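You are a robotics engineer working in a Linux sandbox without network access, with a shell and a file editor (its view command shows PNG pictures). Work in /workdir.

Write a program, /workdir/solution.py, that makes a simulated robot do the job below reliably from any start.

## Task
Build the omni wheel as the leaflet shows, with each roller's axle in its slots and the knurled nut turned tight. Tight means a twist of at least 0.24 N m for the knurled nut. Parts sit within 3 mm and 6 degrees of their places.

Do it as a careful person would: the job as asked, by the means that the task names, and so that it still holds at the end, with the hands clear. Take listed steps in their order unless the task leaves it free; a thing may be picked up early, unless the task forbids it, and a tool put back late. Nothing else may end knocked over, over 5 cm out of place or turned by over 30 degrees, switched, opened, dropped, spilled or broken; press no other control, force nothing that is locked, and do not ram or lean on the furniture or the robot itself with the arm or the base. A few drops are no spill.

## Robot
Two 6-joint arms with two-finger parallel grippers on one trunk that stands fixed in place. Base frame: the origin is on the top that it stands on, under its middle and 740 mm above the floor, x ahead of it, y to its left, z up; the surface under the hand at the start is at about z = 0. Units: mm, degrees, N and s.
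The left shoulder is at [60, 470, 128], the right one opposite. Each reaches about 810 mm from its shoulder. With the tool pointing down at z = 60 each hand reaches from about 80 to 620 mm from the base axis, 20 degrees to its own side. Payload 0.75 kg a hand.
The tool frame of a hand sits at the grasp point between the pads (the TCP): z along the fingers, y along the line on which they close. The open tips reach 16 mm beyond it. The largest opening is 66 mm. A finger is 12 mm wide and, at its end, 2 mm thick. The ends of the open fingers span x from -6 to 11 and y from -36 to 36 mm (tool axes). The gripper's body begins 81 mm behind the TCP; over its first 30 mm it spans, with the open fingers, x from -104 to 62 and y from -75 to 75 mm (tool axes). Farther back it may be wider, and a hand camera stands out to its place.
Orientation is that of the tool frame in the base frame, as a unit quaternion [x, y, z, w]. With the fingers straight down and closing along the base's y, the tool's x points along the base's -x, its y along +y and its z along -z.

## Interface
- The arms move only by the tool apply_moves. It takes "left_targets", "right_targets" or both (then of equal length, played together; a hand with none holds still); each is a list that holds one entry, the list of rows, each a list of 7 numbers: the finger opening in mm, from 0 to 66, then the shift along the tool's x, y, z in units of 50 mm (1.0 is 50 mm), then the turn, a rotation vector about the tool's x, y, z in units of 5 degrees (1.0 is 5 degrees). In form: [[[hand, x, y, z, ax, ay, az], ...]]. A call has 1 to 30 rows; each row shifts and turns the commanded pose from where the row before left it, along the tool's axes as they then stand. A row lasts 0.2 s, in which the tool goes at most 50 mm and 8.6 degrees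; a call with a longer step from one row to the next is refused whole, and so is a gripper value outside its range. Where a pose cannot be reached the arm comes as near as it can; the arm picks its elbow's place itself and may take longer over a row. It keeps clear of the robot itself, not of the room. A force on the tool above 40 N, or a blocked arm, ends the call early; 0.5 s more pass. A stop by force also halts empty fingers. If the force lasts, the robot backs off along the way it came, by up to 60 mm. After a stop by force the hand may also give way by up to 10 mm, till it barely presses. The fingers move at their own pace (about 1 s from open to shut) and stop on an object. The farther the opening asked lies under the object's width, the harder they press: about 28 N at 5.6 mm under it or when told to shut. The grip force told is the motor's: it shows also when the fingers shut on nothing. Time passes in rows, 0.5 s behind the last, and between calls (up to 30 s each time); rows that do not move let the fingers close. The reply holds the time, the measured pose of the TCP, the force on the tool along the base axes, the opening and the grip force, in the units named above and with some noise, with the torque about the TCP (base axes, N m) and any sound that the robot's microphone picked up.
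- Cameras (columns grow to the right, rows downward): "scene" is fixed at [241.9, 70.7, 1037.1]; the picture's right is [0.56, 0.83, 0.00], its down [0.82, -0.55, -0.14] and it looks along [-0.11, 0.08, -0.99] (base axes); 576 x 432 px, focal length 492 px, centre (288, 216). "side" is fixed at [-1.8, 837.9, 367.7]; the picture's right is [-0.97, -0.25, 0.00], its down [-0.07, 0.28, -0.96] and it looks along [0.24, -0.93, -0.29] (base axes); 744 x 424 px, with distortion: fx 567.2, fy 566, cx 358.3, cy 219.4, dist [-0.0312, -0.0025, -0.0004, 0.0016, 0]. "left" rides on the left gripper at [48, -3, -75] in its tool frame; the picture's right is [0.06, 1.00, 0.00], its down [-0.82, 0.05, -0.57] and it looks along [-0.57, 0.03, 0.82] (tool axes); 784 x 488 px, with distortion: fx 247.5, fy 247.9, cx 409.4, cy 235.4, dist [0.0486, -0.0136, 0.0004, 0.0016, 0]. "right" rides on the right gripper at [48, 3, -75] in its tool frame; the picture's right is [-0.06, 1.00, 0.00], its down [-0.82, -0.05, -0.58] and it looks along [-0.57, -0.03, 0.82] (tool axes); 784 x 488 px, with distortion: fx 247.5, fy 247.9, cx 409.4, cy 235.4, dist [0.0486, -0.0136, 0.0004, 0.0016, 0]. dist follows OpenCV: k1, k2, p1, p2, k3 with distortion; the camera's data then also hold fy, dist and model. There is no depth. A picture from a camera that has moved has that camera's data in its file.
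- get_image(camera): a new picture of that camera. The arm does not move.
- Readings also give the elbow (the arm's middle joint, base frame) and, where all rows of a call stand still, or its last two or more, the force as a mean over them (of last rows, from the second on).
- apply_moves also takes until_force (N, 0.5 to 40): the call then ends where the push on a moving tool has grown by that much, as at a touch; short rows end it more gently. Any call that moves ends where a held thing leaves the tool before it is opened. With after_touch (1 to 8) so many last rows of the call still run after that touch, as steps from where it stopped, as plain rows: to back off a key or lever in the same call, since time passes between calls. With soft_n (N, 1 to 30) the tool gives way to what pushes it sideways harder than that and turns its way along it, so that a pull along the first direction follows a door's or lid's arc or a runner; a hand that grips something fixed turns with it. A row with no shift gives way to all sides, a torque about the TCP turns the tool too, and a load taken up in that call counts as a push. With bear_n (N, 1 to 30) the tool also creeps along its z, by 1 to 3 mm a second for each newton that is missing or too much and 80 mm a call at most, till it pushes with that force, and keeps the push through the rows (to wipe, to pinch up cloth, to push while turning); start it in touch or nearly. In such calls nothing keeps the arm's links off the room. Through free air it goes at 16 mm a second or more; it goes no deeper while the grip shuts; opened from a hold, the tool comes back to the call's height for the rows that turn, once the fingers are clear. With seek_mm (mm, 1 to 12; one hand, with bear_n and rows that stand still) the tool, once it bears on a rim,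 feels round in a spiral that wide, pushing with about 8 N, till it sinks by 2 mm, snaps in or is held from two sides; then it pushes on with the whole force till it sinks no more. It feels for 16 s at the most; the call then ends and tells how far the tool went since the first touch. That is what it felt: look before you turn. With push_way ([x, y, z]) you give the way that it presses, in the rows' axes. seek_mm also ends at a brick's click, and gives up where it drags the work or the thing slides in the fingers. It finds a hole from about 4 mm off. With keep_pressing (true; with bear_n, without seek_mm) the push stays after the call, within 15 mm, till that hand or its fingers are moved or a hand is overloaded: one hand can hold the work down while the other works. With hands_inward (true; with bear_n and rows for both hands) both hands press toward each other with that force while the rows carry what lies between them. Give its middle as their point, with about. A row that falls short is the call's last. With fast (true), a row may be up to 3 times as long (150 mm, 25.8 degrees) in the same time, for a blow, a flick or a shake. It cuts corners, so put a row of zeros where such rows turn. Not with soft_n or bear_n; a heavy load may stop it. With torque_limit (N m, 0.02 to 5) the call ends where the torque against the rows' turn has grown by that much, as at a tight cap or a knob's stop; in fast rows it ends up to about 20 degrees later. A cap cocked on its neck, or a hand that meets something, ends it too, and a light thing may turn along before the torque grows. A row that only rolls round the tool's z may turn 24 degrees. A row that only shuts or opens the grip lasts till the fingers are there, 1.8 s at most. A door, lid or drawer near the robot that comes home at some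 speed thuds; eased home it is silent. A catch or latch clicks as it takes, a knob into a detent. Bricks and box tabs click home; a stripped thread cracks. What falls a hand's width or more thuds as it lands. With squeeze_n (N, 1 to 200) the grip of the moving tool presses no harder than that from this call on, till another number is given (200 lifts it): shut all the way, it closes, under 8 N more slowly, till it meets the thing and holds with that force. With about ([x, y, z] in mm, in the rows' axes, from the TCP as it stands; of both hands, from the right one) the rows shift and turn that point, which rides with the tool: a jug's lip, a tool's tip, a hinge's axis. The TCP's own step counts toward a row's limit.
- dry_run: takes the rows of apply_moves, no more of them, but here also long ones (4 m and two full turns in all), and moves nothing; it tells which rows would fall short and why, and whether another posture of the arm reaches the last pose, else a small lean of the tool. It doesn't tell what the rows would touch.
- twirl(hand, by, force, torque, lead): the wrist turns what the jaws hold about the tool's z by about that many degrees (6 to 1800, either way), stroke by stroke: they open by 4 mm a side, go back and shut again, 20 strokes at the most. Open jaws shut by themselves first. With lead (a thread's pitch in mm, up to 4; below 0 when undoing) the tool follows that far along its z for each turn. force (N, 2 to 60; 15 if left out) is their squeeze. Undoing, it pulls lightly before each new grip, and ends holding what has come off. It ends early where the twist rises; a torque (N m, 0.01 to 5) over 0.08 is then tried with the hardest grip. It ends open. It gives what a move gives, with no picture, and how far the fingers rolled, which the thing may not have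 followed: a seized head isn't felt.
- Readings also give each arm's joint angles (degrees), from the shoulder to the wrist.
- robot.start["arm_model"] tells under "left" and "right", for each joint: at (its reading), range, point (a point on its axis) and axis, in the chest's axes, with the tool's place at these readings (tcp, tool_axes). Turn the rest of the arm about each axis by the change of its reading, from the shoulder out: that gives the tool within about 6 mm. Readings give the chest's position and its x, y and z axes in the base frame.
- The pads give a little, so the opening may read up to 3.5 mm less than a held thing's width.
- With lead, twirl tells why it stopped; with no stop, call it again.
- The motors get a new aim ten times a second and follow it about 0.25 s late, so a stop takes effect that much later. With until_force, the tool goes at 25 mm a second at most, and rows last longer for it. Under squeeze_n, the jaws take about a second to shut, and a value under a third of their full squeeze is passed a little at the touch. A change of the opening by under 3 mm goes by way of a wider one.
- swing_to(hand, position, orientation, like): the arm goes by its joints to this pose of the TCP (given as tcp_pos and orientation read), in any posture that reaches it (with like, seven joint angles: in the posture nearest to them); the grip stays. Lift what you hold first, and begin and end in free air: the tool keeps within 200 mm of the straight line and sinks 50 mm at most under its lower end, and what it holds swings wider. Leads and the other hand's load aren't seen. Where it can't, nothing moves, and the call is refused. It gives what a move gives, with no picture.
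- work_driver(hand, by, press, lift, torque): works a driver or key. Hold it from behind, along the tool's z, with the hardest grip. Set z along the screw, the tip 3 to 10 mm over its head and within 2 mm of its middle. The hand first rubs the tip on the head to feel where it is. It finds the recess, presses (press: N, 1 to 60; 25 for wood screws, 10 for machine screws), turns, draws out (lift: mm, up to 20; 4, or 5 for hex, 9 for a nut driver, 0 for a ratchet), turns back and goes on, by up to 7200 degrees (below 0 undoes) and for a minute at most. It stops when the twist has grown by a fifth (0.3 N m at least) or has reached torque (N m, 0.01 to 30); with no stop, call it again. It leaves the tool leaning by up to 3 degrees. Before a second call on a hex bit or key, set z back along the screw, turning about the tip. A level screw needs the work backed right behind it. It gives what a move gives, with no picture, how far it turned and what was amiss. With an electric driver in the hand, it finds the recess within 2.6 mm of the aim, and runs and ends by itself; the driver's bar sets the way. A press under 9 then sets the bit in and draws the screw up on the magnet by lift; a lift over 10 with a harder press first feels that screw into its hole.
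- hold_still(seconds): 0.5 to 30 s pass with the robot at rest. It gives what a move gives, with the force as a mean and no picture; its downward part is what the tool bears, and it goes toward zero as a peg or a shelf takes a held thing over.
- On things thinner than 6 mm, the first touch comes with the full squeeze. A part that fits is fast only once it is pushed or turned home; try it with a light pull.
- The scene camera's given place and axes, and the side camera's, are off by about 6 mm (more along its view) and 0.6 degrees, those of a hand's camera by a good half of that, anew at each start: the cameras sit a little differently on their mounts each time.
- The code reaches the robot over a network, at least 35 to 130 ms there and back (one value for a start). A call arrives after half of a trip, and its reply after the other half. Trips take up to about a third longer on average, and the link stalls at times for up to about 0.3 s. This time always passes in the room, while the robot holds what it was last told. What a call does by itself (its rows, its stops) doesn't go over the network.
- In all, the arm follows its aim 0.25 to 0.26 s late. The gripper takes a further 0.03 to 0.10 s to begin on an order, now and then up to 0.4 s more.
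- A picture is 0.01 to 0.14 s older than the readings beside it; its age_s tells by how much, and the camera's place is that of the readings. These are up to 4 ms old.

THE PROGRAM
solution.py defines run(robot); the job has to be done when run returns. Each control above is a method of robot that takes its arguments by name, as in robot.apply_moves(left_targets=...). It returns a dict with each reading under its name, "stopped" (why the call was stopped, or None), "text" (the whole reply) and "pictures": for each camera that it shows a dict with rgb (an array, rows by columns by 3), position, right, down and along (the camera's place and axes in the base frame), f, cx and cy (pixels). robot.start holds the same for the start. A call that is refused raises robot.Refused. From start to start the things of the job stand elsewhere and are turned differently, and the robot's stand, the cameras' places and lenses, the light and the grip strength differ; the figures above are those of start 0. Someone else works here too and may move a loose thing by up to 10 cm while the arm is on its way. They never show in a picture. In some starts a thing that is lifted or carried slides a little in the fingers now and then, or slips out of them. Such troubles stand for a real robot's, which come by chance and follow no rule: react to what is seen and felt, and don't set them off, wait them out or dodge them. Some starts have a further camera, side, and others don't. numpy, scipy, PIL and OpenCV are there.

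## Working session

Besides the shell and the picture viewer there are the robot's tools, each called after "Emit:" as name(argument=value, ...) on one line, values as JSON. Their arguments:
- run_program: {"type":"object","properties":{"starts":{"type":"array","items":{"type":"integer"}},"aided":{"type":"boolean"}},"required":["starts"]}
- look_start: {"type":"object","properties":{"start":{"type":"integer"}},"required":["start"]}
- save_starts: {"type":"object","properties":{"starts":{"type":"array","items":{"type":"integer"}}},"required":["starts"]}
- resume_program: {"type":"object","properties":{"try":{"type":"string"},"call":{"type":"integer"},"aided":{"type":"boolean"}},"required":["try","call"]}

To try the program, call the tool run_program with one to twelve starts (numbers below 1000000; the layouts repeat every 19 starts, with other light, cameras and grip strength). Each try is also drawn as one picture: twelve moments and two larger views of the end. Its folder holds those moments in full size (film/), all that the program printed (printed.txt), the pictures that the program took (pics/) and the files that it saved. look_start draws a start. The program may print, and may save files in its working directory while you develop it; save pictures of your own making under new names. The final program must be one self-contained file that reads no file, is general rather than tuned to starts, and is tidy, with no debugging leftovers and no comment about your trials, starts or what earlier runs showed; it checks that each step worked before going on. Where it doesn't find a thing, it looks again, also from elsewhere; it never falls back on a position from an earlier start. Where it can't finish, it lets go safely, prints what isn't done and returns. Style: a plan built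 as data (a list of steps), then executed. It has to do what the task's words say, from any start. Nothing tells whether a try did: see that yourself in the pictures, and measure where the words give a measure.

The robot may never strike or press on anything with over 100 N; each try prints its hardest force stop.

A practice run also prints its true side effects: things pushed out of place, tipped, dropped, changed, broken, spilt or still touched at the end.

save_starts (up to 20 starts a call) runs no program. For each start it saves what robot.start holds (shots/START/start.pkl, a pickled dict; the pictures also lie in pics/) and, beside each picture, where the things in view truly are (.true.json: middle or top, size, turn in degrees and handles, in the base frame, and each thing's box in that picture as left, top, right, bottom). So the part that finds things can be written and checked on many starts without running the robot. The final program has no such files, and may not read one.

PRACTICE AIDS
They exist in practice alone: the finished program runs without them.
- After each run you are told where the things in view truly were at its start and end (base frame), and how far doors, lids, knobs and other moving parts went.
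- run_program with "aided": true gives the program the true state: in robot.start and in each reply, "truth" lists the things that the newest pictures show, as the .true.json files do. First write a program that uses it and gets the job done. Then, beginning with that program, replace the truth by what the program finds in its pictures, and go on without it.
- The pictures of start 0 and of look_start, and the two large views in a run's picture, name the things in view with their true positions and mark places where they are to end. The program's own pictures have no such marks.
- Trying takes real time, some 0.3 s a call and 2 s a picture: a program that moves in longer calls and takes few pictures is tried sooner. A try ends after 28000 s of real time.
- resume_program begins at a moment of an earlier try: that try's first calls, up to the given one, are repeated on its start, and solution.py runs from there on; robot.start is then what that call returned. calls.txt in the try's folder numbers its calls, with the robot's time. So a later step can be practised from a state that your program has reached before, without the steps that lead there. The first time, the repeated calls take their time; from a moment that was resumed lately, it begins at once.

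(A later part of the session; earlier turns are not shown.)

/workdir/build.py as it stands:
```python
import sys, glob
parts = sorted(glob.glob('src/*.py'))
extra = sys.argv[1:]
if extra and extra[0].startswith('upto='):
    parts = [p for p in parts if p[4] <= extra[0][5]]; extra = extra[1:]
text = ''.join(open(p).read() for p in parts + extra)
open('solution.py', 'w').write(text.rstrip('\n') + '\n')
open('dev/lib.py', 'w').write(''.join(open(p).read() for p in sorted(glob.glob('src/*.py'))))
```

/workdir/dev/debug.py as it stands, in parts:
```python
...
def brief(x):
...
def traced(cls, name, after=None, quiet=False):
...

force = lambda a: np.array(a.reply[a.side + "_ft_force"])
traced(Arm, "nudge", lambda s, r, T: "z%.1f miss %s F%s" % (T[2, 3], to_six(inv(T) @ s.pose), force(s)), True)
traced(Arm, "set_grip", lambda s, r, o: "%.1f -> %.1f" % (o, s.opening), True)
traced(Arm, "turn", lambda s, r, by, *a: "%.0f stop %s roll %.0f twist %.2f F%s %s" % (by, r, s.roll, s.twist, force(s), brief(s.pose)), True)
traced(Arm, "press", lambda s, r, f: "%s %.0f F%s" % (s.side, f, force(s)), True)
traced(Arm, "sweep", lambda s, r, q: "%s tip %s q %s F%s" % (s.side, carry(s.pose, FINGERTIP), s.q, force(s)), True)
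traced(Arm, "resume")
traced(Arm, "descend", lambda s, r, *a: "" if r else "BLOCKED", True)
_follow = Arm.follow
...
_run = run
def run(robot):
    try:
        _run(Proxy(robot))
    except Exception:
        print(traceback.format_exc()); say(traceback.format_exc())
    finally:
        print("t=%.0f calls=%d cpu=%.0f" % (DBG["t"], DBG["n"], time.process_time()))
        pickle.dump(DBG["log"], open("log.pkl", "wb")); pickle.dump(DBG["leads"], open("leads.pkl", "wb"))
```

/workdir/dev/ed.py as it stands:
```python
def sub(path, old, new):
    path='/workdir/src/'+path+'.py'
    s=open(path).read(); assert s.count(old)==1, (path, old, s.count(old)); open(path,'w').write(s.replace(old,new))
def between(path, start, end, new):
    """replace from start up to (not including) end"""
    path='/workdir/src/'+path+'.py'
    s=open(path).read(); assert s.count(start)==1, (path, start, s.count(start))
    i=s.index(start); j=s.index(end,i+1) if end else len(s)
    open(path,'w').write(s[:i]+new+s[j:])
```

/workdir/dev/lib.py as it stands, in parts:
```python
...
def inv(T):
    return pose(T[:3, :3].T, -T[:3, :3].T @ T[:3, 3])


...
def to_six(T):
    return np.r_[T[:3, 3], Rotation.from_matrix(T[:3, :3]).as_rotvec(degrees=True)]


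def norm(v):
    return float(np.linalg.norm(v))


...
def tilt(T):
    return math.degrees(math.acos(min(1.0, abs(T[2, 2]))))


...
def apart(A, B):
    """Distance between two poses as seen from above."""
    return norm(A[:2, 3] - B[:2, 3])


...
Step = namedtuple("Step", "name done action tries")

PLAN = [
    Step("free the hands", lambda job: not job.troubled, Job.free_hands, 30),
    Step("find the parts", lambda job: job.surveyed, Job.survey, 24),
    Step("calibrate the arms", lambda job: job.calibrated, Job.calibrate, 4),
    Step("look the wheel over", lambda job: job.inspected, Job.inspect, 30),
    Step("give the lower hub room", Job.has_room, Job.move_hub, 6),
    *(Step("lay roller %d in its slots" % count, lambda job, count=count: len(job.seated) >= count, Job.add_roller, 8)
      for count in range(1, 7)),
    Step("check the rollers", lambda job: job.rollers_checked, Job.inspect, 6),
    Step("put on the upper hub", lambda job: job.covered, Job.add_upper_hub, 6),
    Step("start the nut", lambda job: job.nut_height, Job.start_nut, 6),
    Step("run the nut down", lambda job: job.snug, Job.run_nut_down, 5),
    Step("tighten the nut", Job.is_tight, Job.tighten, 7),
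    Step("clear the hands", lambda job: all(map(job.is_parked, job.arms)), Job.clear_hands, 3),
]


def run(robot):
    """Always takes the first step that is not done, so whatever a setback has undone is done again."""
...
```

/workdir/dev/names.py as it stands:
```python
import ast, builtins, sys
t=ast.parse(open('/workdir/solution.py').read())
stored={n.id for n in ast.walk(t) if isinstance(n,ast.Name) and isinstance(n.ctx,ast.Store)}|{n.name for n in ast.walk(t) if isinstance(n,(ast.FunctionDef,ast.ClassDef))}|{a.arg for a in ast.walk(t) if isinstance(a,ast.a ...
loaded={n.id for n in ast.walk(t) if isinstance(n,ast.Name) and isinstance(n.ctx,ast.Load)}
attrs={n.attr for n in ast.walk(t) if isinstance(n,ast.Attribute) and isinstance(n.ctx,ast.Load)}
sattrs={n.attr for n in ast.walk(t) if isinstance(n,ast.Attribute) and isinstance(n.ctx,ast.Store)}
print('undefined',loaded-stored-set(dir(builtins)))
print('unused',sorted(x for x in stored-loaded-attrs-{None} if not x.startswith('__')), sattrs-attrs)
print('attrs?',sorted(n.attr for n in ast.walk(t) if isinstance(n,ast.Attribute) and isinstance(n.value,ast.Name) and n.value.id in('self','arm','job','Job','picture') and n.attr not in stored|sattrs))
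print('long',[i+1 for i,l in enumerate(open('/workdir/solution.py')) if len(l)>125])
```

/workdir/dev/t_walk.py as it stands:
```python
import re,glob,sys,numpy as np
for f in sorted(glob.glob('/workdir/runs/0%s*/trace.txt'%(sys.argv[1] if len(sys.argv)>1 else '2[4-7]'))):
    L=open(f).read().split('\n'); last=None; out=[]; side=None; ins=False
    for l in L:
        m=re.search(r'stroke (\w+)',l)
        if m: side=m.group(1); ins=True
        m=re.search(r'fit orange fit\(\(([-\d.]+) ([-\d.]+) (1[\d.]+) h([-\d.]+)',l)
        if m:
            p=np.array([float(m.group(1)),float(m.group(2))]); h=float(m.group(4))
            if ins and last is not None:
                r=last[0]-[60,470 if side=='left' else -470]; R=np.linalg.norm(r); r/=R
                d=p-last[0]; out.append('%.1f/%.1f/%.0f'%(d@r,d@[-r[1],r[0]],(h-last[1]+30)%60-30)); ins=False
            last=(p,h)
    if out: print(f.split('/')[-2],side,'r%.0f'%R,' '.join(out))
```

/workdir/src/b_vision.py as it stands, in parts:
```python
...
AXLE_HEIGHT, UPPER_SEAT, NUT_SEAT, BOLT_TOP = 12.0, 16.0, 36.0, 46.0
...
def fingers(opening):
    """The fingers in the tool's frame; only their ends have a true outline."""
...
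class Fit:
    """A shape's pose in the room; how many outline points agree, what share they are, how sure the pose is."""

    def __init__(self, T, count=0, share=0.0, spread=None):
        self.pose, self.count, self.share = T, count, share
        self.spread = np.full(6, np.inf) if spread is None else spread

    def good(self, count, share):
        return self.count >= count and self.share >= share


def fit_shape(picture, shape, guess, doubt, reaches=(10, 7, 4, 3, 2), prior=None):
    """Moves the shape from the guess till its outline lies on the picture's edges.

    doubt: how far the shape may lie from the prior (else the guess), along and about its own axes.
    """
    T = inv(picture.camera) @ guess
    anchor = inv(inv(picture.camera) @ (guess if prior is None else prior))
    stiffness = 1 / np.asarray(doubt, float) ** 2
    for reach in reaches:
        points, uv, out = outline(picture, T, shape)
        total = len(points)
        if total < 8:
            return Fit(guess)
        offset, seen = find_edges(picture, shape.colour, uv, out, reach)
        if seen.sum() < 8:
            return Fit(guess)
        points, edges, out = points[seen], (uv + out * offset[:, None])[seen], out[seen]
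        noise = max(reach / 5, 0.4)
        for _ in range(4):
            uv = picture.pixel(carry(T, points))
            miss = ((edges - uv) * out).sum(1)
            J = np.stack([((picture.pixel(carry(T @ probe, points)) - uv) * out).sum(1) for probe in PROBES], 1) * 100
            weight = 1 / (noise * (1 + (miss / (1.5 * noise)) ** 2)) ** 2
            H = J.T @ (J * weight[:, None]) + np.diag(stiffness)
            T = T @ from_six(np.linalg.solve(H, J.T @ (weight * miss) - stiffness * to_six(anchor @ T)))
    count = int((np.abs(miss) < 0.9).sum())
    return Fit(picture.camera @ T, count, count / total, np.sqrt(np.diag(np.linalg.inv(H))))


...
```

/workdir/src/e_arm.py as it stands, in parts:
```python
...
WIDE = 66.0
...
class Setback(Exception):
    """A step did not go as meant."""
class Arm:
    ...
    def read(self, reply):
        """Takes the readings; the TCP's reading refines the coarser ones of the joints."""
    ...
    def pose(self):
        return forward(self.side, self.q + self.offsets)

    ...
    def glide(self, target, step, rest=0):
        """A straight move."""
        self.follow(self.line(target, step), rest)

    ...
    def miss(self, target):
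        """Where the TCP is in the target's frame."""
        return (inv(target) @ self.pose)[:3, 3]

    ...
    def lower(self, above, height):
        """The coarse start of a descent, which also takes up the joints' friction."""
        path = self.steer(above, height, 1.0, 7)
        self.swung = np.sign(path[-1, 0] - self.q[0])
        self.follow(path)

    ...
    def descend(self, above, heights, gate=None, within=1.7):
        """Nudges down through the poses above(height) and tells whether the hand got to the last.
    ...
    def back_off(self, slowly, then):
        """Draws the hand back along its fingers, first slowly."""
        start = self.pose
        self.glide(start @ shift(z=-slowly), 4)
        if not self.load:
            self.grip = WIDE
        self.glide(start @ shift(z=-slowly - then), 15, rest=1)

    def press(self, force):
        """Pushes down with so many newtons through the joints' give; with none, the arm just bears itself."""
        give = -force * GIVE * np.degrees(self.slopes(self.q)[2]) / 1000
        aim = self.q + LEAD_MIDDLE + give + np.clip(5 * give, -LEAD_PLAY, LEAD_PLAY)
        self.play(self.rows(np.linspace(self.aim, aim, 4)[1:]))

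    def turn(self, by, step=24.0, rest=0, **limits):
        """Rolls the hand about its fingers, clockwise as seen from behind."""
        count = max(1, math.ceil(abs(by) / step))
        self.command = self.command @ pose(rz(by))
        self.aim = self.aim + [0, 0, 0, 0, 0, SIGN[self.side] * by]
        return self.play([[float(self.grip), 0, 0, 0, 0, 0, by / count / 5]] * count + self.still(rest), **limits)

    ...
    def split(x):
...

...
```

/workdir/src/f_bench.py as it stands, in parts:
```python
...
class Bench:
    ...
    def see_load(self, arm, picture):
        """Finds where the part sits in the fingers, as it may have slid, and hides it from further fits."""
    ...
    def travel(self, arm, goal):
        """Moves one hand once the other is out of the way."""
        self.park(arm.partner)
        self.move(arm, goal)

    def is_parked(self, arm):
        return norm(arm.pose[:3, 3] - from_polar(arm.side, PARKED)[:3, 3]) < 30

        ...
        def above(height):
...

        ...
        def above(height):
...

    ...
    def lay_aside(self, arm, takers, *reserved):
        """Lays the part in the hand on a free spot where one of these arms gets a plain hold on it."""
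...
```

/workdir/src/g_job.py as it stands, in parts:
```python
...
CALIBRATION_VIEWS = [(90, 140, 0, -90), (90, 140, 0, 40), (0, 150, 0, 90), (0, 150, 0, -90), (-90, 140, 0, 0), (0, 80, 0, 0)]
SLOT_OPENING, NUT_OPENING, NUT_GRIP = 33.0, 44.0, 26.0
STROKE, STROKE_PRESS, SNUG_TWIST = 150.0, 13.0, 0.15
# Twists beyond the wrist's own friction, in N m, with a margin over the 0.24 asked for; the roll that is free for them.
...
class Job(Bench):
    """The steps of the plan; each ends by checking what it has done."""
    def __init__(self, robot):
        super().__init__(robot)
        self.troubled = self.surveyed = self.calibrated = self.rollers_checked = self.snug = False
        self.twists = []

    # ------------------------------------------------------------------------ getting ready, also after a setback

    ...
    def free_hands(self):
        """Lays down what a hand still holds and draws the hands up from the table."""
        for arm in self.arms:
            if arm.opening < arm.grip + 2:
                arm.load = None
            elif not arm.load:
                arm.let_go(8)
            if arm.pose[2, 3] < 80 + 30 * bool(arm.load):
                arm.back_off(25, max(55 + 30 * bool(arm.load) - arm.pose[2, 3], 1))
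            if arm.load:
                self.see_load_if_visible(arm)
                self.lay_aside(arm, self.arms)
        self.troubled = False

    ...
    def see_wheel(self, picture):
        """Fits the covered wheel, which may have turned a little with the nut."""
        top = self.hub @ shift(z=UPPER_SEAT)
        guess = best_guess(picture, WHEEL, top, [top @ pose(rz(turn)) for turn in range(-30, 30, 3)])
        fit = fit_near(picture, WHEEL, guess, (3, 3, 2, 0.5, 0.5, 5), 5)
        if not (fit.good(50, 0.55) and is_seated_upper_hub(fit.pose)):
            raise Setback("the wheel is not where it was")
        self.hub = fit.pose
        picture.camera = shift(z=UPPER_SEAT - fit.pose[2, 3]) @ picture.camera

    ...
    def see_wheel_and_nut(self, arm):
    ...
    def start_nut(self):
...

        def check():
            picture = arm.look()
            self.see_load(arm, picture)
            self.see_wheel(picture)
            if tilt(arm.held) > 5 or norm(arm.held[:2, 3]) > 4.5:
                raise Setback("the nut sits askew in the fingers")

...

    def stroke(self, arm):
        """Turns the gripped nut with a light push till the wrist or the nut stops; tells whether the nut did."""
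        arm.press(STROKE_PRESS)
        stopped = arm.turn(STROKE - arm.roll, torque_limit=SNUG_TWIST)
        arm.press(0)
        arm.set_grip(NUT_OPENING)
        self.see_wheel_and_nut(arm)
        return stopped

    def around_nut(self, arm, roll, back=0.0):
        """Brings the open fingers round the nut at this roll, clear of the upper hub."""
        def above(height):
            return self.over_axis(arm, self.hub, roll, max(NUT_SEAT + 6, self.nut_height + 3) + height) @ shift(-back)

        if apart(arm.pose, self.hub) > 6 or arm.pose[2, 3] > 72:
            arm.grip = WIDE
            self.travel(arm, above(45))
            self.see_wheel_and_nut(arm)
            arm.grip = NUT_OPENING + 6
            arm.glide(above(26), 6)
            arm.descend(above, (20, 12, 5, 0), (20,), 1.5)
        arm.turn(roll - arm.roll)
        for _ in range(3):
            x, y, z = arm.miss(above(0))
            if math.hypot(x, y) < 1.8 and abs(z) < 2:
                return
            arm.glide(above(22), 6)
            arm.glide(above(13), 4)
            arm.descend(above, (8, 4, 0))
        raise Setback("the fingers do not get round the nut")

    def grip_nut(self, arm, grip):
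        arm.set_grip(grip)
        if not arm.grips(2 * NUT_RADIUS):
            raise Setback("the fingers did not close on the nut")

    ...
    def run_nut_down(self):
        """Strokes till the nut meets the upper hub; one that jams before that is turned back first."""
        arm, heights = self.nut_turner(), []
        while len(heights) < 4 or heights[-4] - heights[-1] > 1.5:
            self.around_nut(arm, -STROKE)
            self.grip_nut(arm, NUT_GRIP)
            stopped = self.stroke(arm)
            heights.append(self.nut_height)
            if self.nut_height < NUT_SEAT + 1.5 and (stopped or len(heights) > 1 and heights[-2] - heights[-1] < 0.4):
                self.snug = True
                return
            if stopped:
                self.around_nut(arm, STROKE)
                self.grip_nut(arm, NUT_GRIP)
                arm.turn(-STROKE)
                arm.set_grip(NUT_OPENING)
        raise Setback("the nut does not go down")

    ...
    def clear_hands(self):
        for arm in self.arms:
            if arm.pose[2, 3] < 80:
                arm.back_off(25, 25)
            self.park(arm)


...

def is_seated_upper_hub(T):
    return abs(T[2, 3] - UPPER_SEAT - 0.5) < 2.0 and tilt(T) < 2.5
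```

```bash
cd /workdir && cat > /tmp/e3.py <<'EOF'
import sys; sys.path.insert(0,'dev')
from ed import *
sub('g_job', 'SLOT_OPENING, NUT_OPENING, NUT_GRIP = 33.0, 44.0, 26.0', 'SLOT_OPENING, NUT_OPENING, NUT_GRIP = 33.0, 56.0, 26.0')
sub('g_job', 'STROKE, STROKE_PRESS, SNUG_TWIST = 150.0, 13.0, 0.15', 'STROKE, STROKE_PRESS, SNUG_TWIST = 150.0, 10.0, 0.15')
sub('g_job', '''        self.twists = []

    # ---''', '''        self.stroke_press, self.twists = STROKE_PRESS, []

    # ---''')
sub('g_job', 'arm.press(STROKE_PRESS)', 'arm.press(self.stroke_press)')
sub('g_job', '''        raise Setback("the nut does not go down")''', '''        self.stroke_press += 3
        raise Setback("the nut does not go down")''')
sub('g_job', 'if not (fit.good(50, 0.55) and is_seated_upper_hub(fit.pose)):', 'if not (fit.good(50, 0.55) and is_seated_upper_hub(fit.pose, 4.5)):')
between('g_job', 'def is_seated_upper_hub(T):', None, '''def is_seated_upper_hub(T, slack=2.0):
    return abs(T[2, 3] - UPPER_SEAT - 0.5) < slack and tilt(T) < slack + 0.5


''')
between('g_job', '''        def check():
            picture = arm.look()''', '    def stroke(self, arm):', '''        def sits_straight():
            return tilt(arm.held) < 5 and norm(arm.held[:2, 3]) < 4.5

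        def look():
            picture = arm.look()
            self.see_load(arm, picture)
            self.see_wheel(picture)

        for _ in range(5):
            if not sits_straight():
                self.lay_aside(arm, workers)
                return
            self.travel(arm, above(38))
            look()
            arm.lower(above, 19)
            look()
            if sits_straight() and (arm.descend(above, (14, 10, 6.5, 3.5, -0.5), 3.5, 1.1) or arm.miss(above(0))[2] > -2):
                break
            arm.back_off(20, 1)
        else:
            raise Setback("the nut does not get onto the bolt")
        arm.load, self.nut_height = None, BOLT_TOP
        self.stroke(arm)

''')
between('g_job', '''        if apart(arm.pose, self.hub) > 6 or arm.pose[2, 3] > 72:''', '    def grip_nut(self, arm, grip):', '''        if apart(arm.pose, self.hub) < 7 and arm.pose[2, 3] < 72:
            arm.turn(roll - arm.roll)
        else:
            self.draw_up(arm)
            arm.grip = WIDE
            self.travel(arm, above(45))
            arm.grip = NUT_OPENING
        for _ in range(5):
            self.see_wheel_and_nut(arm)
            x, y, z = arm.miss(above(0))
            if math.hypot(x, y) < 1.8 and abs(z) < 2 and tilt(arm.pose) < 3:
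                return
            if z > -30:
                arm.glide(above(32), 8)
            arm.lower(above, 18)
            arm.descend(above, (12, 7, 3, 0), 12, 6)
        raise Setback("the fingers do not get round the nut")

''')
sub('g_job', '''            if arm.pose[2, 3] < 80 + 30 * bool(arm.load):
                arm.back_off(25, max(55 + 30 * bool(arm.load) - arm.pose[2, 3], 1))
''', '''            self.draw_up(arm)
''')
sub('g_job', '''            if arm.pose[2, 3] < 80:
                arm.back_off(25, 25)
''', '''            self.draw_up(arm)
''')
sub('f_bench', '''    def is_parked(self, arm):''', '''    def draw_up(self, arm):
        """Draws a hand that is down among the parts back along its fingers."""
        short = (110 if arm.load else 80) - arm.pose[2, 3]
        if short > 0:
            arm.back_off(25, max(short - 25, 1))

    def is_parked(self, arm):''')
between('h_plan', 'PLAN = [', 'def run(robot):', '''PLAN = [
    Step("free the hands", lambda job: not job.troubled, Job.free_hands, 45),
    Step("find the parts", lambda job: job.surveyed, Job.survey, 40),
    Step("calibrate the arms", lambda job: job.calibrated, Job.calibrate, 5),
    Step("look the wheel over", lambda job: job.inspected, Job.inspect, 45),
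    Step("give the lower hub room", Job.has_room, Job.move_hub, 9),
    *(Step("lay roller %d in its slots" % count, lambda job, count=count: len(job.seated) >= count, Job.add_roller, 12)
      for count in range(1, 7)),
    Step("check the rollers", lambda job: job.rollers_checked, Job.inspect, 8),
    Step("put on the upper hub", lambda job: job.covered, Job.add_upper_hub, 8),
    Step("start the nut", lambda job: job.nut_height, Job.start_nut, 8),
    Step("run the nut down", lambda job: job.snug, Job.run_nut_down, 6),
    Step("tighten the nut", Job.is_tight, Job.tighten, 8),
    Step("clear the hands", lambda job: all(map(job.is_parked, job.arms)), Job.clear_hands, 4),
]


''')
sub('b_vision', '''    """A shape's pose in the room; how many outline points agree, what share they are, how sure the pose is."""

    def __init__(self, T, count=0, share=0.0, spread=None):
        self.pose, self.count, self.share = T, count, share
        self.spread = np.full(6, np.inf) if spread is None else spread
''', '''    """A shape's pose in the room, how many outline points agree and what share they are."""

    def __init__(self, T, count=0, share=0.0):
        self.pose, self.count, self.share = T, count, share
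''')
sub('b_vision', 'count / total, np.sqrt(np.diag(np.linalg.inv(H))))', 'count / total)')
s=open('dev/debug.py').read()
s=s.replace('''traced(Arm, "nudge", lambda s, r, T: "z%.1f miss %s F%s" % (T[2, 3], to_six(inv(T) @ s.pose), force(s)), True)''',
 '''traced(Arm, "nudge", lambda s, r, ab, h: "h%.1f miss %s F%s" % (h, to_six(inv(ab(h)) @ s.pose), force(s)), True)
traced(Arm, "lower", lambda s, r, ab, h: "h%.1f miss %s F%s" % (h, to_six(inv(ab(h)) @ s.pose), force(s)), True)''')
s=s.replace('''"%.0f stop %s roll %.0f twist %.2f F%s %s" % (by, r, s.roll, s.twist, force(s), brief(s.pose))''','''"%.0f stop %s roll %.0f twist %.2f F%s %s q%s" % (by, r, s.roll, s.twist, force(s), brief(s.pose), q2(s.q))''')
s=s.replace('''"%s %.0f F%s" % (s.side, f, force(s))''','''"%s %.0f F%s q%s aim%s" % (s.side, f, force(s), q2(s.q), q2(s.aim))''')
s=s.replace('''force = lambda a:''','''q2 = lambda q: "[" + " ".join("%.2f" % v for v in q[:5]) + "]"
force = lambda a:''')
s=s.replace('''"" if r else "BLOCKED"''','''"ok" if r else "BLOCKED"''')
open('dev/debug.py','w').write(s)
EOF
python3 /tmp/e3.py && grep -n "spread" src/*.py dev/debug.py; python3 build.py dev/debug.py && python3 dev/names.py; cd dev && time python3 tplan.py
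```

```text
undefined set()
unused ['_', '_fit_shape'] set()
attrs? []
long [1404, 1428, 1951, 1961, 1992, 2015, 2023]
0 [173. -14.] suits True workers ['right', 'left'] slots [6, 6] 0.12s
      roller [ 58.  248.   11.5] ['4.1 tilt15 turn0 w23 o37', None]
      roller [200.  345.   11.5] ['4.1 tilt15 turn0 w23 o37', None]
      nut [ 184. -312.    0.] [None, '4.0 tilt15 turn-60 w34 o50']
      0.8s plain [4, 0]
1 [203. -40.] suits True workers ['right', 'left'] slots [4, 6] 0.10s
      roller [ 91.  -19.   11.5] ['7.2 tilt30 turn-15 w23 o37', '7.1 tilt30 turn-15 w23 o37']
      roller [281. 262.  19.] ['0.8 tilt0 turn0 w23 o31', None]
      upper hub [ 138. -259.    0.] [None, '6.0 tilt15 turn0 w44 o60']
      1.9s plain [5, 0]
2 [347. -62.] suits True workers ['right'] slots [1, 6] 0.06s
      roller [154.  261.   11.5] ['4.1 tilt15 turn0 w23 o37', None]
      0.5s plain [5, 2]
3 [150.  16.] suits True workers ['left', 'right'] slots [6, 6] 0.11s
      roller [ 99.  146.   11.5] ['1.8 tilt0 turn0 w23 o27', '8.0 tilt15 turn57 w35 o46']
      roller [ 18.  307.   11.5] ['5.1 tilt30 turn0 w23 o37', None]
      0.7s plain [5, 0]
4 [323.   7.] suits True workers ['left', 'right'] slots [4, 4] 0.08s
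      roller [203.  359.   11.5] ['4.0 tilt15 turn0 w23 o37', None]
      roller [424.  209.   11.5] ['2.3 tilt0 turn-15 w23 o37', None]
      0.7s plain [5, 1]
5 [266. -76.] suits True workers ['right'] slots [2, 6] 0.08s
      upper hub [ 210. -348.    0.] [None, '6.0 tilt15 turn45 w44 o60']
      0.6s plain [5, 2]
6 [209.  72.] suits False workers ['left'] slots [6, 3] 0.05s
      roller [371.  217.   11.5] ['2.4 tilt0 turn-15 w23 o37', None]
      0.7s plain [6, 0]
7 [334.  14.] suits True workers ['left', 'right'] slots [4, 4] 0.09s
      nut [ 224. -337.    0.] [None, '4.0 tilt15 turn-90 w34 o50']
      0.6s plain [6, 2]
8 [243. -57.] suits True workers ['right', 'left'] slots [3, 6] 0.10s
      roller [ 80.  -20.   11.5] ['9.2 tilt30 turn90 w44 o56', '9.1 tilt30 turn-57 w35 o46']
      roller [ 44. 226.  19.] ['2.6 tilt0 turn15 w23 o31', None]
      nut [ 108. -346.    0.] [None, '5.0 tilt30 turn-60 w34 o50']
      1.8s plain [5, 0]
9 [217.  71.] suits False workers ['left'] slots [6, 3] 0.05s
      roller [ 79.  112.   11.5] ['2.0 tilt0 turn15 w23 o37', '4.0 tilt15 turn0 w23 o37']
      0.4s plain [6, 0]
10 [194. -27.] suits True workers ['right', 'left'] slots [6, 6] 0.07s
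      roller [389.  184.   11.5] ['2.4 tilt0 turn-15 w23 o37', None]
      roller [204. 148.  17.] ['4.1 tilt0 turn57 w35 o46', '9.1 tilt30 turn57 w35 o46']
      0.8s plain [5, 0]
11 [303.   5.] suits True workers ['left', 'right'] slots [5, 5] 0.08s
      roller [ 85.  -30.   11.5] ['3.1 tilt0 turn0 w23 o37', '3.4 tilt0 turn0 w23 o37']
      roller [ 72.  274.   11.5] ['5.1 tilt30 turn0 w23 o37', None]
      nut [ 185. -373.    0.] [None, '4.0 tilt15 turn0 w34 o50']
      0.8s plain [4, 1]
12 [252.  77.] suits False workers ['left'] slots [6, 2] 0.04s
      roller [104.  341.   11.5] ['5.0 tilt30 turn0 w23 o37', None]
      roller [172.  373.   11.5] ['5.0 tilt30 turn0 w23 o37', None]
      nut [  58. -265.    0.] [None, '4.0 tilt15 turn-75 w34 o50']
      0.6s plain [4, 0]
13 [305.  20.] suits True workers ['left', 'right'] slots [6, 4] 0.09s
      roller [512.  216.   11.5] ['5.3 tilt30 turn0 w23 o37', None]
      roller [202.  324.   11.5] ['4.1 tilt15 turn0 w23 o37', None]
      0.8s plain [4, 1]
14 [ 312. -129.] suits True workers ['right'] slots [0, 6] 0.04s
      roller [515.  190.   11.5] ['3.4 tilt0 turn0 w23 o37', None]
      roller [455.  -40.   11.5] ['5.1 tilt30 turn0 w23 o37', '6.2 tilt15 turn15 w23 o37']
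      0.5s plain [4, 1]
15 [364. -10.] suits False workers ['right'] slots [3, 4] 0.04s
      roller [265. 263.  17.] ['4.1 tilt0 turn57 w35 o46', None]
      roller [120.  277.   11.5] ['4.1 tilt15 turn0 w23 o37', None]
      0.8s plain [4, 0]
16 [285.  11.] suits True workers ['left', 'right'] slots [6, 4] 0.06s
      roller [189.  315.   11.5] ['4.0 tilt15 turn0 w23 o37', None]
      roller [449.   51.   11.5] ['4.0 tilt15 turn0 w23 o37', '9.0 tilt30 turn-90 w44 o56']
      roller [307.  143.   11.5] ['0.5 tilt0 turn0 w23 o37', '9.0 tilt30 turn57 w35 o46']
      nut [ 150. -277.    0.] [None, '4.0 tilt15 turn45 w34 o50']
      0.4s plain [4, 1]
17 [247. -18.] suits True workers ['right', 'left'] slots [5, 6] 0.06s
      roller [435.  270.   11.5] ['4.2 tilt0 turn57 w35 o46', None]
      0.7s plain [4, 2]
18 [260.  36.] suits True workers ['left', 'right'] slots [6, 4] 0.09s
      roller [95.  43.  11.5] ['4.2 tilt0 turn57 w35 o46', '4.1 tilt0 turn-57 w35 o46']
      0.8s plain [5, 0]
real	0m17.764s
user	0m17.413s
sys	0m0.231s
```

Emit:
run_program(starts=[63,60], aided=true)

```text
start 63: the program ran to its end; ended at 968 s after 589 calls; force stops 0; side effects: none; picture: runs/031_start63/film.png
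truly, at the start (base frame, mm): lower hub middle [209.0, 72.0, 23.0], turned -5.0 degrees; roller middle [65.0, 237.0, 12.0], turned -176.0 degrees; roller middle [296.0, 183.0, 12.0], turned 156.0 degrees; roller middle [229.0, 392.0, 11.0], turned 151.0 degrees; roller middle [88.0, 153.0, 12.0], turned -30.0 degrees; roller middle [371.0, 217.0, 12.0], turned 130.0 degrees; roller middle [431.0, 243.0, 12.0], turned -101.0 degrees; upper hub middle [213.0, -140.0, 10.0], turned -61.0 degrees; knurled nut middle [287.0, -357.0, 8.0], turned 1.0 degrees; leaflet middle [525.0, -48.0, 133.0], turned -80.0 degrees; roller holder middle [255.0, 280.0, 10.0], turned -90.0 degrees; parts bin middle [540.0, 550.0, 63.0], turned -90.0 degrees; tape measure middle [590.0, -390.0, 33.0], turned -65.0 degrees
truly, at the end (base frame, mm): lower hub middle [210.0, 34.0, 23.0], turned 159.0 degrees; roller middle [162.0, 53.0, 13.0], turned 69.0 degrees; roller middle [169.0, 1.0, 13.0], turned -51.0 degrees; roller middle [203.0, 85.0, 13.0], turned -171.0 degrees; roller middle [218.0, -18.0, 13.0], turned 9.0 degrees; roller middle [251.0, 66.0, 13.0], turned -51.0 degrees; roller middle [259.0, 14.0, 13.0], turned 69.0 degrees; upper hub middle [210.0, 34.0, 26.0], turned 38.0 degrees; knurled nut middle [210.0, 34.0, 43.0], turned -179.0 degrees; roller holder middle [255.0, 280.0, 10.0], turned -90.0 degrees; parts bin middle [540.0, 550.0, 63.0], turned -90.0 degrees; tape measure middle [590.0, -390.0, 33.0], turned -65.0 degrees
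Setback (lay roller 6 in its slots): the roller's axle is not seen to be in its slots
The wheel is built and its nut is tight.
t=968 calls=589 cpu=39

start 60: the program ran to its end; ended at 861 s after 500 calls; force stops 0; side effects: none; picture: runs/031_start60/film.png
truly, at the start (base frame, mm): lower hub middle [150.0, 16.0, 23.0], turned -85.0 degrees; roller middle [99.0, 146.0, 12.0], turned -163.0 degrees; roller middle [18.0, 307.0, 12.0], turned -164.0 degrees; roller middle [-51.0, 155.0, 12.0], turned 124.0 degrees; roller middle [253.0, 66.0, 12.0], turned -75.0 degrees; roller middle [266.0, 215.0, 12.0], turned 15.0 degrees; roller middle [240.0, 334.0, 12.0], turned -118.0 degrees; upper hub middle [190.0, -189.0, 10.0], turned -36.0 degrees; knurled nut middle [16.0, -125.0, 8.0], turned -103.0 degrees; leaflet middle [430.0, 2.0, 133.0], turned -88.0 degrees; parts bin middle [440.0, 500.0, 63.0], turned -90.0 degrees; roller holder middle [155.0, 230.0, 10.0], turned -90.0 degrees
truly, at the end (base frame, mm): lower hub middle [147.0, 18.0, 23.0], turned -91.0 degrees; roller middle [192.0, 44.0, 13.0], turned -61.0 degrees; roller middle [146.0, -34.0, 13.0], turned 179.0 degrees; roller middle [192.0, -8.0, 13.0], turned 59.0 degrees; roller middle [147.0, 70.0, 13.0], turned -1.0 degrees; roller middle [102.0, 45.0, 13.0], turned -121.0 degrees; roller middle [101.0, -7.0, 13.0], turned -61.0 degrees; upper hub middle [147.0, 18.0, 26.0], turned 29.0 degrees; knurled nut middle [147.0, 18.0, 43.0], turned -112.0 degrees; parts bin middle [440.0, 500.0, 63.0], turned -90.0 degrees; tape measure middle [490.0, -440.0, 33.0], turned -65.0 degrees; roller holder middle [155.0, 230.0, 10.0], turned -90.0 degrees
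Setback (tighten the nut): there is no clear way for the left hand
The wheel is built and its nut is tight.
t=861 calls=500 cpu=35
```

```bash
cd /workdir; cat > dev/stat.py <<'EOF'
import re,glob,sys,collections
for f in sorted(glob.glob('/workdir/runs/%s_*/trace.txt'%sys.argv[1])):
    L=open(f).read().split('\n')
    print('==',f.split('/')[-2], L[-2][:10])
    c=collections.Counter()
    for i,l in enumerate(L):
        w=l[10:].split()
        if not w: continue
        if w[0] in('take','lay_aside','resume','stroke','tighten','inspect','search','move_hub'): c[w[0]]+=1
        if 'BLOCKED' in l: print('  B',L[i-1][:110].strip())
        if 'STOPPED' in l and 'torque' not in l or 'TEXT' in l or 'Traceback' in l: print('  S',l[:130].strip())
        if '!!' in l and not '!!' in L[i-1]: print('  !',l[:130].strip())
        if 'twists' in l: print('  T',l[:60].strip())
    print('  ',dict(c))
EOF
python3 dev/stat.py 031; python3 dev/t_walk.py 31; grep -n -A3 "stroke" runs/031_start60/trace.txt | grep -v stroke | cut -c1-175 | head -24
```

```text
== 031_start60 500   861 
  ! 397   668     !! move there is no clear way for the left hand
  T 436   746   = twists [np.float64(0.3299711979838589)] true [
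  T 466   797   = twists [np.float64(0.3299711979838589), np.flo
  T 496   848   = twists [np.float64(0.3299711979838589), np.flo
   {'search': 3, 'resume': 3, 'inspect': 3, 'take': 9, 'lay_aside': 1, 'stroke': 7, 'tighten': 4}
== 031_start63 589   968 
  ! 269   451   !! add_roller the roller's axle is not seen to be in its slots
  B 298   504       nudge h33.0 miss [ 1.  -0.3 -0.8  0.5  0.1 -0. ] F[0.1 3.7 2. ]
  T 520   832   = twists [np.float64(0.3782654511082111)] true [
  T 557   903   = twists [np.float64(0.3782654511082111), np.flo
  T 585   954   = twists [np.float64(0.3782654511082111), np.flo
   {'search': 3, 'resume': 3, 'inspect': 3, 'move_hub': 1, 'take': 10, 'lay_aside': 1, 'stroke': 9, 'tighten': 3}
031_start60 right r497 0.6/0.2/-0 -0.2/-0.5/0 0.2/0.2/0 0.4/-0.1/-0 0.4/0.4/0 -0.3/-0.4/-1 0.2/-0.2/-4
031_start63 right r533 3.0/-6.6/-26 -1.6/-0.1/-0 -1.5/-0.5/-0 -2.2/-0.6/-1 -1.3/-0.5/3 -3.3/-0.9/-0 -3.3/-0.2/0 -7.1/-1.7/14 -2.4/-1.1/-0
372-297   523       press right 10 F[ 0.5  0.2 23.1] q[78.87 31.33 75.29 0.49 75.20] aim[78.89 32.76 76.06 0.50 74.92]
373-298   526       turn 300 stop False roll 150 twist 0.04 F[-1.1 -6.5 16.7] (153.4 16.0 61.5 h109.6 t0.2) q[78.77 31.56 75.34 0.59 75.05]
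374-299   527       press right 0 F[ 1.1  1.  -0.3] q[78.74 31.56 75.34 0.62 75.05] aim[78.77 30.06 75.34 0.59 74.95]
--
385-305   535       press right 10 F[-0.2 -2.6 21.2] q[78.78 31.53 75.34 0.49 74.76] aim[78.76 32.92 76.27 0.52 74.36]
386-306   538       turn 300 stop False roll 150 twist 0.07 F[-0.9  0.6 18.8] (153.5 17.0 59.2 h109.4 t0.1) q[78.74 31.78 75.45 0.68 74.55]
387-307   540       press right 0 F[-2.2 -7.4 -0.4] q[78.73 31.77 75.46 0.71 74.56] aim[78.74 30.28 75.45 0.68 74.45]
--
405-320   557       press right 10 F[-0.4 -3.3 23. ] q[78.97 32.13 74.69 0.29 75.52] aim[78.97 33.52 75.61 0.29 75.09]
406-321   560       turn 300 stop False roll 150 twist 0.05 F[ 0.2 -0.4 21.4] (153.3 16.8 57.5 h109.5 t0.8) q[78.91 32.37 74.76 0.30 75.41]
407-322   562       press right 0 F[-1.9 -7.1 -3.5] q[78.86 32.34 74.79 0.38 75.40] aim[78.91 30.87 74.76 0.30 75.31]
--
426-336   580       press right 10 F[-1.5 -6.3 21.5] q[78.87 32.57 74.28 0.59 75.78] aim[78.86 34.00 75.16 0.58 75.37]
427-337   584       turn 300 stop False roll 150 twist 0.07 F[-1.3 -2.7 18.7] (153.0 17.8 55.6 h109.6 t1.1) q[78.84 32.90 74.21 0.62 75.76]
428-338   585       press right 0 F[-2.4 -8.6 -4. ] q[78.81 32.89 74.21 0.70 75.76] aim[78.84 31.40 74.21 0.62 75.66]
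--
446-351   602       press right 10 F[-1.3 -3.4 22.2] q[79.03 32.53 74.63 0.51 75.25] aim[78.98 33.98 75.47 0.59 74.90]
447-352   606       turn 300 stop False roll 149 twist 0.06 F[ 0.  -4.  18.4] (152.6 18.0 54.7 h110.0 t0.8) q[78.93 32.76 74.64 0.51 75.15]
448-353   607       press right 0 F[-1.  -5.5 -3.8] q[78.92 32.75 74.65 0.51 75.16] aim[78.93 31.26 74.64 0.51 75.05]
--
466-366   624       press right 10 F[ 0.2  2.6 23.5] q[79.07 32.67 74.57 0.49 75.37] aim[79.06 34.08 75.46 0.52 74.99]
467-367   628       turn 300 stop False roll 150 twist 0.04 F[ 0.8 -2.3 20. ] (153.0 17.2 53.5 h109.6 t1.1) q[78.88 32.93 74.57 0.49 75.39]
468-368   629       press right 0 F[-1.3 -7.4 -4.4] q[78.87 32.92 74.58 0.49 75.41] aim[78.88 31.43 74.57 0.49 75.29]
--
```

View /workdir/runs/031_start60/film.png

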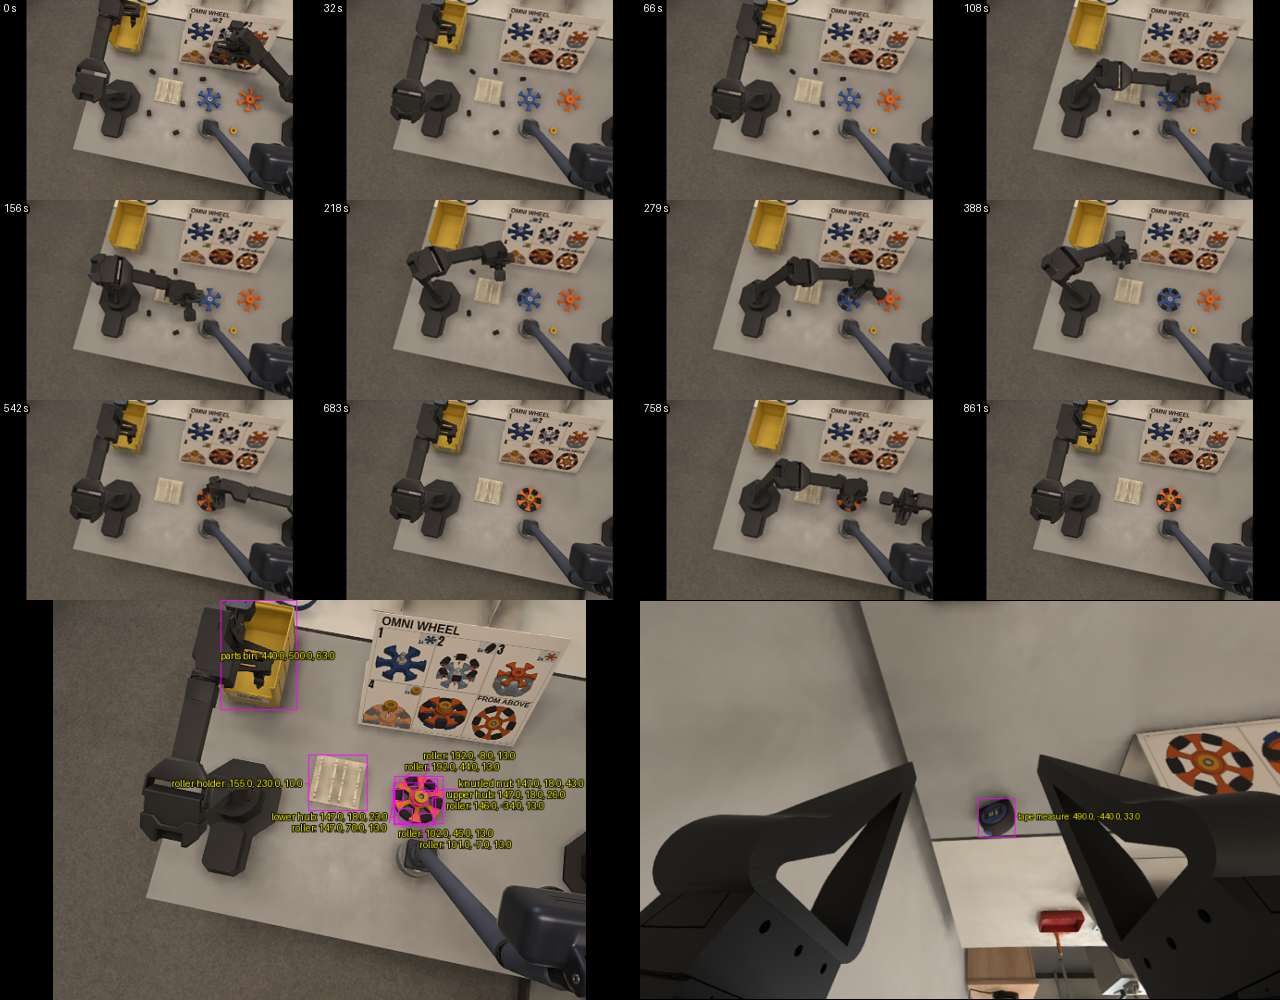

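```bash
cd /workdir && for s in 60 63; do awk '/ tighten/{f=1} f{print}' runs/031_start$s/trace.txt | grep -E "tighten|turn [26]|twists|!!|press left|see_nut" | sed -e 's/ q\[.*//' -e 's/stop False //' | awk '/turn 2/{printf "%s ", $8; next} {print}' | cut -c1-260; done
```

```text
386   653 tighten
388   654       see_nut 35.5 true [([149.0, 19.0, 43.0], -102.0, 0)]
395   664       see_nut 35.5 true [([149.0, 19.0, 43.0], -102.0, 0)]
396   666     turn 6 roll 130 twist 0.04 F[0.4 1.  2.6] (152.5 16.3 54.4 h128.9 t1.5)
397   668     !! move there is no clear way for the left hand
397   668   !! tighten there is no clear way for the left hand
407   690     see_nut 34.7 true [([148.0, 18.0, 43.0], -102.0, 0)]
407   690 tighten
409   696       see_nut 34.7 true [([148.0, 18.0, 43.0], -102.0, 0)]
415   703       see_nut 35.5 true [([148.0, 18.0, 43.0], -102.0, 0)]
416   705     turn 6 roll -144 twist 0.00 F[ 0.2 -1.4  3.2] (152.8 20.5 56.3 h-114.5 t0.7)
0.27 0.24 0.34 0.32 0.36 431   735     press left 0 F[-0.9 -0.9 -6. ]
436   746     see_nut 35.6 true [([149.0, 18.0, 43.0], -110.0, 0)]
436   746   = twists [np.float64(0.3299711979838589)] true [([149.0, 18.0, 43.0], -110.0, 0)] [([149.0, 18.0, 23.0], -90.0, 0)]
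436   746 tighten
438   747       see_nut 35.4 true [([149.0, 18.0, 43.0], -110.0, 0)]
445   756       see_nut 35.6 true [([149.0, 18.0, 43.0], -110.0, 0)]
446   758     turn 6 roll -144 twist 0.02 F[ 0.1 -1.3  2.9] (152.0 20.9 56.5 h-114.3 t1.0)
0.17 0.15 0.10 0.26 0.34 461   786     press left 0 F[-0.4 -1.  -5.8]
466   797     see_nut 35.5 true [([148.0, 18.0, 43.0], -111.0, 0)]
466   797   = twists [np.float64(0.3299711979838589), np.float64(0.30995103201821894)] true [([148.0, 18.0, 43.0], -111.0, 0)] [([148.0, 18.0, 23.0], -90.0, 0)]
466   797 tighten
468   798       see_nut 35.4 true [([148.0, 18.0, 43.0], -111.0, 0)]
475   807       see_nut 35.5 true [([148.0, 18.0, 43.0], -111.0, 0)]
476   809     turn 6 roll -144 twist 0.02 F[-0.6  3.4  1.1] (151.9 21.4 56.3 h-114.3 t0.7)
0.19 0.17 0.10 0.21 0.29 491   837     press left 0 F[-1.8  3.3 -8.4]
496   848     see_nut 35.5 true [([147.0, 18.0, 43.0], -112.0, 0)]
496   848   = twists [np.float64(0.3299711979838589), np.float64(0.30995103201821894), np.float64(0.25997680150790203)] true [([147.0, 18.0, 43.0], -112.0, 0)] [([147.0, 18.0, 23.0], -91.0, 0)]
478   756 tighten
-0.03 480   758       see_nut 35.5 true [([213.0, 36.0, 44.0], -152.0, 0)]
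487   768       see_nut 35.2 true [([213.0, 36.0, 44.0], -152.0, 0)]
488   770     turn 6 roll 116 twist 0.02 F[-1.2 -2.2  0.5] (213.7 37.7 56.4 h136.8 t2.0)
497   790     press left 20 F[ 0.3 -3.7 33.7]
0.10 0.17 0.16 0.21 0.22 0.28 0.27 0.34 0.37 0.37 0.41 0.41 0.34 0.35 0.32 0.26 0.14 520   832     see_nut 35.3 true [([210.0, 34.0, 43.0], -174.0, 0)]
520   832   = twists [np.float64(0.3782654511082111)] true [([210.0, 34.0, 43.0], -174.0, 0)] [([210.0, 34.0, 23.0], 161.0, 0)]
520   832 tighten
525   846       see_nut 35.1 true [([210.0, 34.0, 43.0], -174.0, 0)]
531   853       see_nut 35.8 true [([210.0, 34.0, 43.0], -174.0, 0)]
532   855     turn 6 roll -144 twist 0.04 F[ 0.8 -2.8  3.1] (210.5 40.0 55.9 h-106.9 t1.0)
0.40 0.36 0.32 0.30 0.24 0.18 0.15 0.09 -0.03 0.22 552   892     press left 0 F[ 0.4 -4.4 -2.6]
557   903     see_nut 35.5 true [([211.0, 34.0, 43.0], -178.0, 0)]
557   903   = twists [np.float64(0.3782654511082111), np.float64(0.3599096781506888)] true [([211.0, 34.0, 43.0], -178.0, 0)] [([211.0, 34.0, 23.0], 159.0, 0)]
557   903 tighten
562   914       see_nut 34.1 true [([211.0, 34.0, 43.0], -178.0, 0)]
568   920       see_nut 36.0 true [([211.0, 34.0, 43.0], -178.0, 0)]
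569   922     turn 6 roll -144 twist 0.00 F[0.4 0.2 1.7] (210.2 38.5 56.2 h-106.6 t1.4)
0.44 580   944     press left 0 F[  3.3 -10.4  -0.1]
585   954     see_nut 35.9 true [([210.0, 34.0, 43.0], -179.0, 0)]
585   954   = twists [np.float64(0.3782654511082111), np.float64(0.3599096781506888), np.float64(0.4097749182969803)] true [([210.0, 34.0, 43.0], -179.0, 0)] [([210.0, 34.0, 23.0], 159.0, 0)]
```

```bash
cd /workdir && grep -n -B22 -A3 "not seen to be" runs/031_start63/trace.txt | cut -c1-130 | head -30; grep -A32 "start_nut" runs/031_start63/trace.txt | tail -22| cut -c1-150
```

```text
313-249   425         nudge h6.0 miss [-0.6 -0.  -0.6  0.1  0.  -0.3] F[ 0.8 -1.9  4.6]
314-250   426         nudge h0.0 miss [ 0.5 -0.1 -0.1  0.1  0.1 -0.3] F[ 1.6 -1.7  4.2]
315-250   426       descend ok
316-251   428       set_grip 15.5 -> 20.8
317-254   432       see_load (2.1 0.1 7.6 h-0.0 t2.8) pitch -2.8
318-255   436     move left to (179.0 20.0 74.6 h144.7 t2.8) miss [ 1.7 -1.2  1.7] roll -40
319-256   436     see_load (2.2 0.1 7.4 h0.2 t3.5) pitch -3.5
320-256   436     fit blue fit((208.6 64.1 0.6 h54.6 t0.3),230,0.77)
321-257   438     lower h30.0 miss [ 1.4 -1.6  1.5 -0.3  0.7  0.7] F[-0.7 -2.1  3.4]
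322-258   438     see_load (2.3 0.1 7.1 h0.2 t4.2) pitch -4.2
323-258   438     fit blue fit((208.6 64.2 0.5 h54.5 t0.1),206,0.81)
324-259   439       nudge h24.0 miss [ 0.8 -1.  -0.2 -0.3  1.5  0.4] F[-0.5 -0.9  3.6]
325-260   440       nudge h19.0 miss [-0.1 -0.1  0.2 -0.3  1.6  0.3] F[-0.1 -1.3  4.1]
326-261   441       nudge h15.0 miss [-0.4  0.4 -0.8 -0.3  1.5  0.1] F[-0.7 -2.1  3.4]
327-262   443       nudge h11.0 miss [-0.8  0.  -0.  -0.2  1.5  0.1] F[ 1.  -1.9  3. ]
328-263   444       nudge h7.5 miss [-0.1  0.5  0.1 -0.2  1.5  0. ] F[ 0.3 -2.1  3. ]
329-264   445       nudge h3.5 miss [-0.3  0.6  0.3 -0.3  1.7 -0. ] F[-0.5  1.3  3. ]
330-265   446       nudge h0.3 miss [ 0.1  0.3 -0.3 -0.2  1.6 -0.3] F[ 0.5 -2.1  3.8]
331-265   446     descend ok
332-266   447     set_grip 33.0 -> 32.8
333-269   451     fit blue fit((208.5 64.4 0.5 h54.3 t0.2),229,0.77)
334-269   451     seat False [ 0.1 -0.4 -0.9  0.   0.9  0.6] 32 0.48
335:269   451   !! add_roller the roller's axle is not seen to be in its slots
336-269   451 free_hands
337-271   454 survey
338-271   454   search lower hub
330   547         nudge h6.0 miss [-0.  -0.1  0.5  0.2 -2.9  0.1] F[0.1 0.7 5.5]
331   548         nudge h0.0 miss [ 0.1 -1.1  0.3 -0.  -3.2  0. ] F[0.8 1.4 5.3]
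331   548       descend ok
332   550       set_grip 26.5 -> 32.8
335   554       see_load (0.5 -0.0 16.3 h-150.0 t2.9) pitch 2.5
337   561     move right to (206.8 59.4 100.3 h44.5 t0.0) miss [-0.7  2.7  3.2] roll -150
338   561     see_load (0.4 -0.0 16.3 h-150.0 t2.6) pitch 2.3
338   561     fit orange fit((206.6 60.0 16.7 h54.6 t0.1),193,0.83)
339   563     lower h19.0 miss [-0.2  1.3  1.2 -0.1  0.  -0.1] F[1.5 2.6 3.2]
340   563     see_load (0.5 -0.0 16.1 h-150.0 t2.5) pitch 2.1
340   563     fit orange fit((206.4 59.8 16.8 h54.5 t0.1),227,0.89)
341   564       nudge h14.0 miss [ 0.5  0.7  2.7 -0.   0.1 -0.3] F[1.6 4.7 3.3]
342   565       nudge h10.0 miss [-0.6  1.1  2.2 -0.1 -0.1 -0.3] F[1.7 3.  3.1]
343   566       nudge h6.5 miss [-0.8  0.8 -1.1 -0.1 -0.1 -0.2] F[-0.6 -5.2  1.6]
344   567       nudge h3.5 miss [ 0.1 -0.3 -3.2  0.   0.2 -0.2] F[-0.1 -0.1  2.7]
345   568       nudge h-0.5 miss [ 0.8 -0.6 -0.9  0.2  0.5 -0.1] F[0.9 3.6 4.2]
345   568     descend ok
345   568   stroke right
346   570       press right 10 F[ 0.   5.6 18.1] q[76.30 44.18 54.11 -5.20 81.07] aim[76.26 45.80 54.98 -5.21 81.21]
347   573       turn 300 stop False roll 149 twist 0.13 F[ 1.6  5.4 14. ] (204.6 58.1 52.1 h105.6 t0.6) q[76.32 44.97 54.56 -5.09 80.97]
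348   574       press right 0 F[1.  5.4 0.6] q[76.29 44.90 54.72 -5.00 80.77] aim[76.32 43.47 54.56 -5.09 80.87]
349   575       set_grip 56.0 -> 55.6
```

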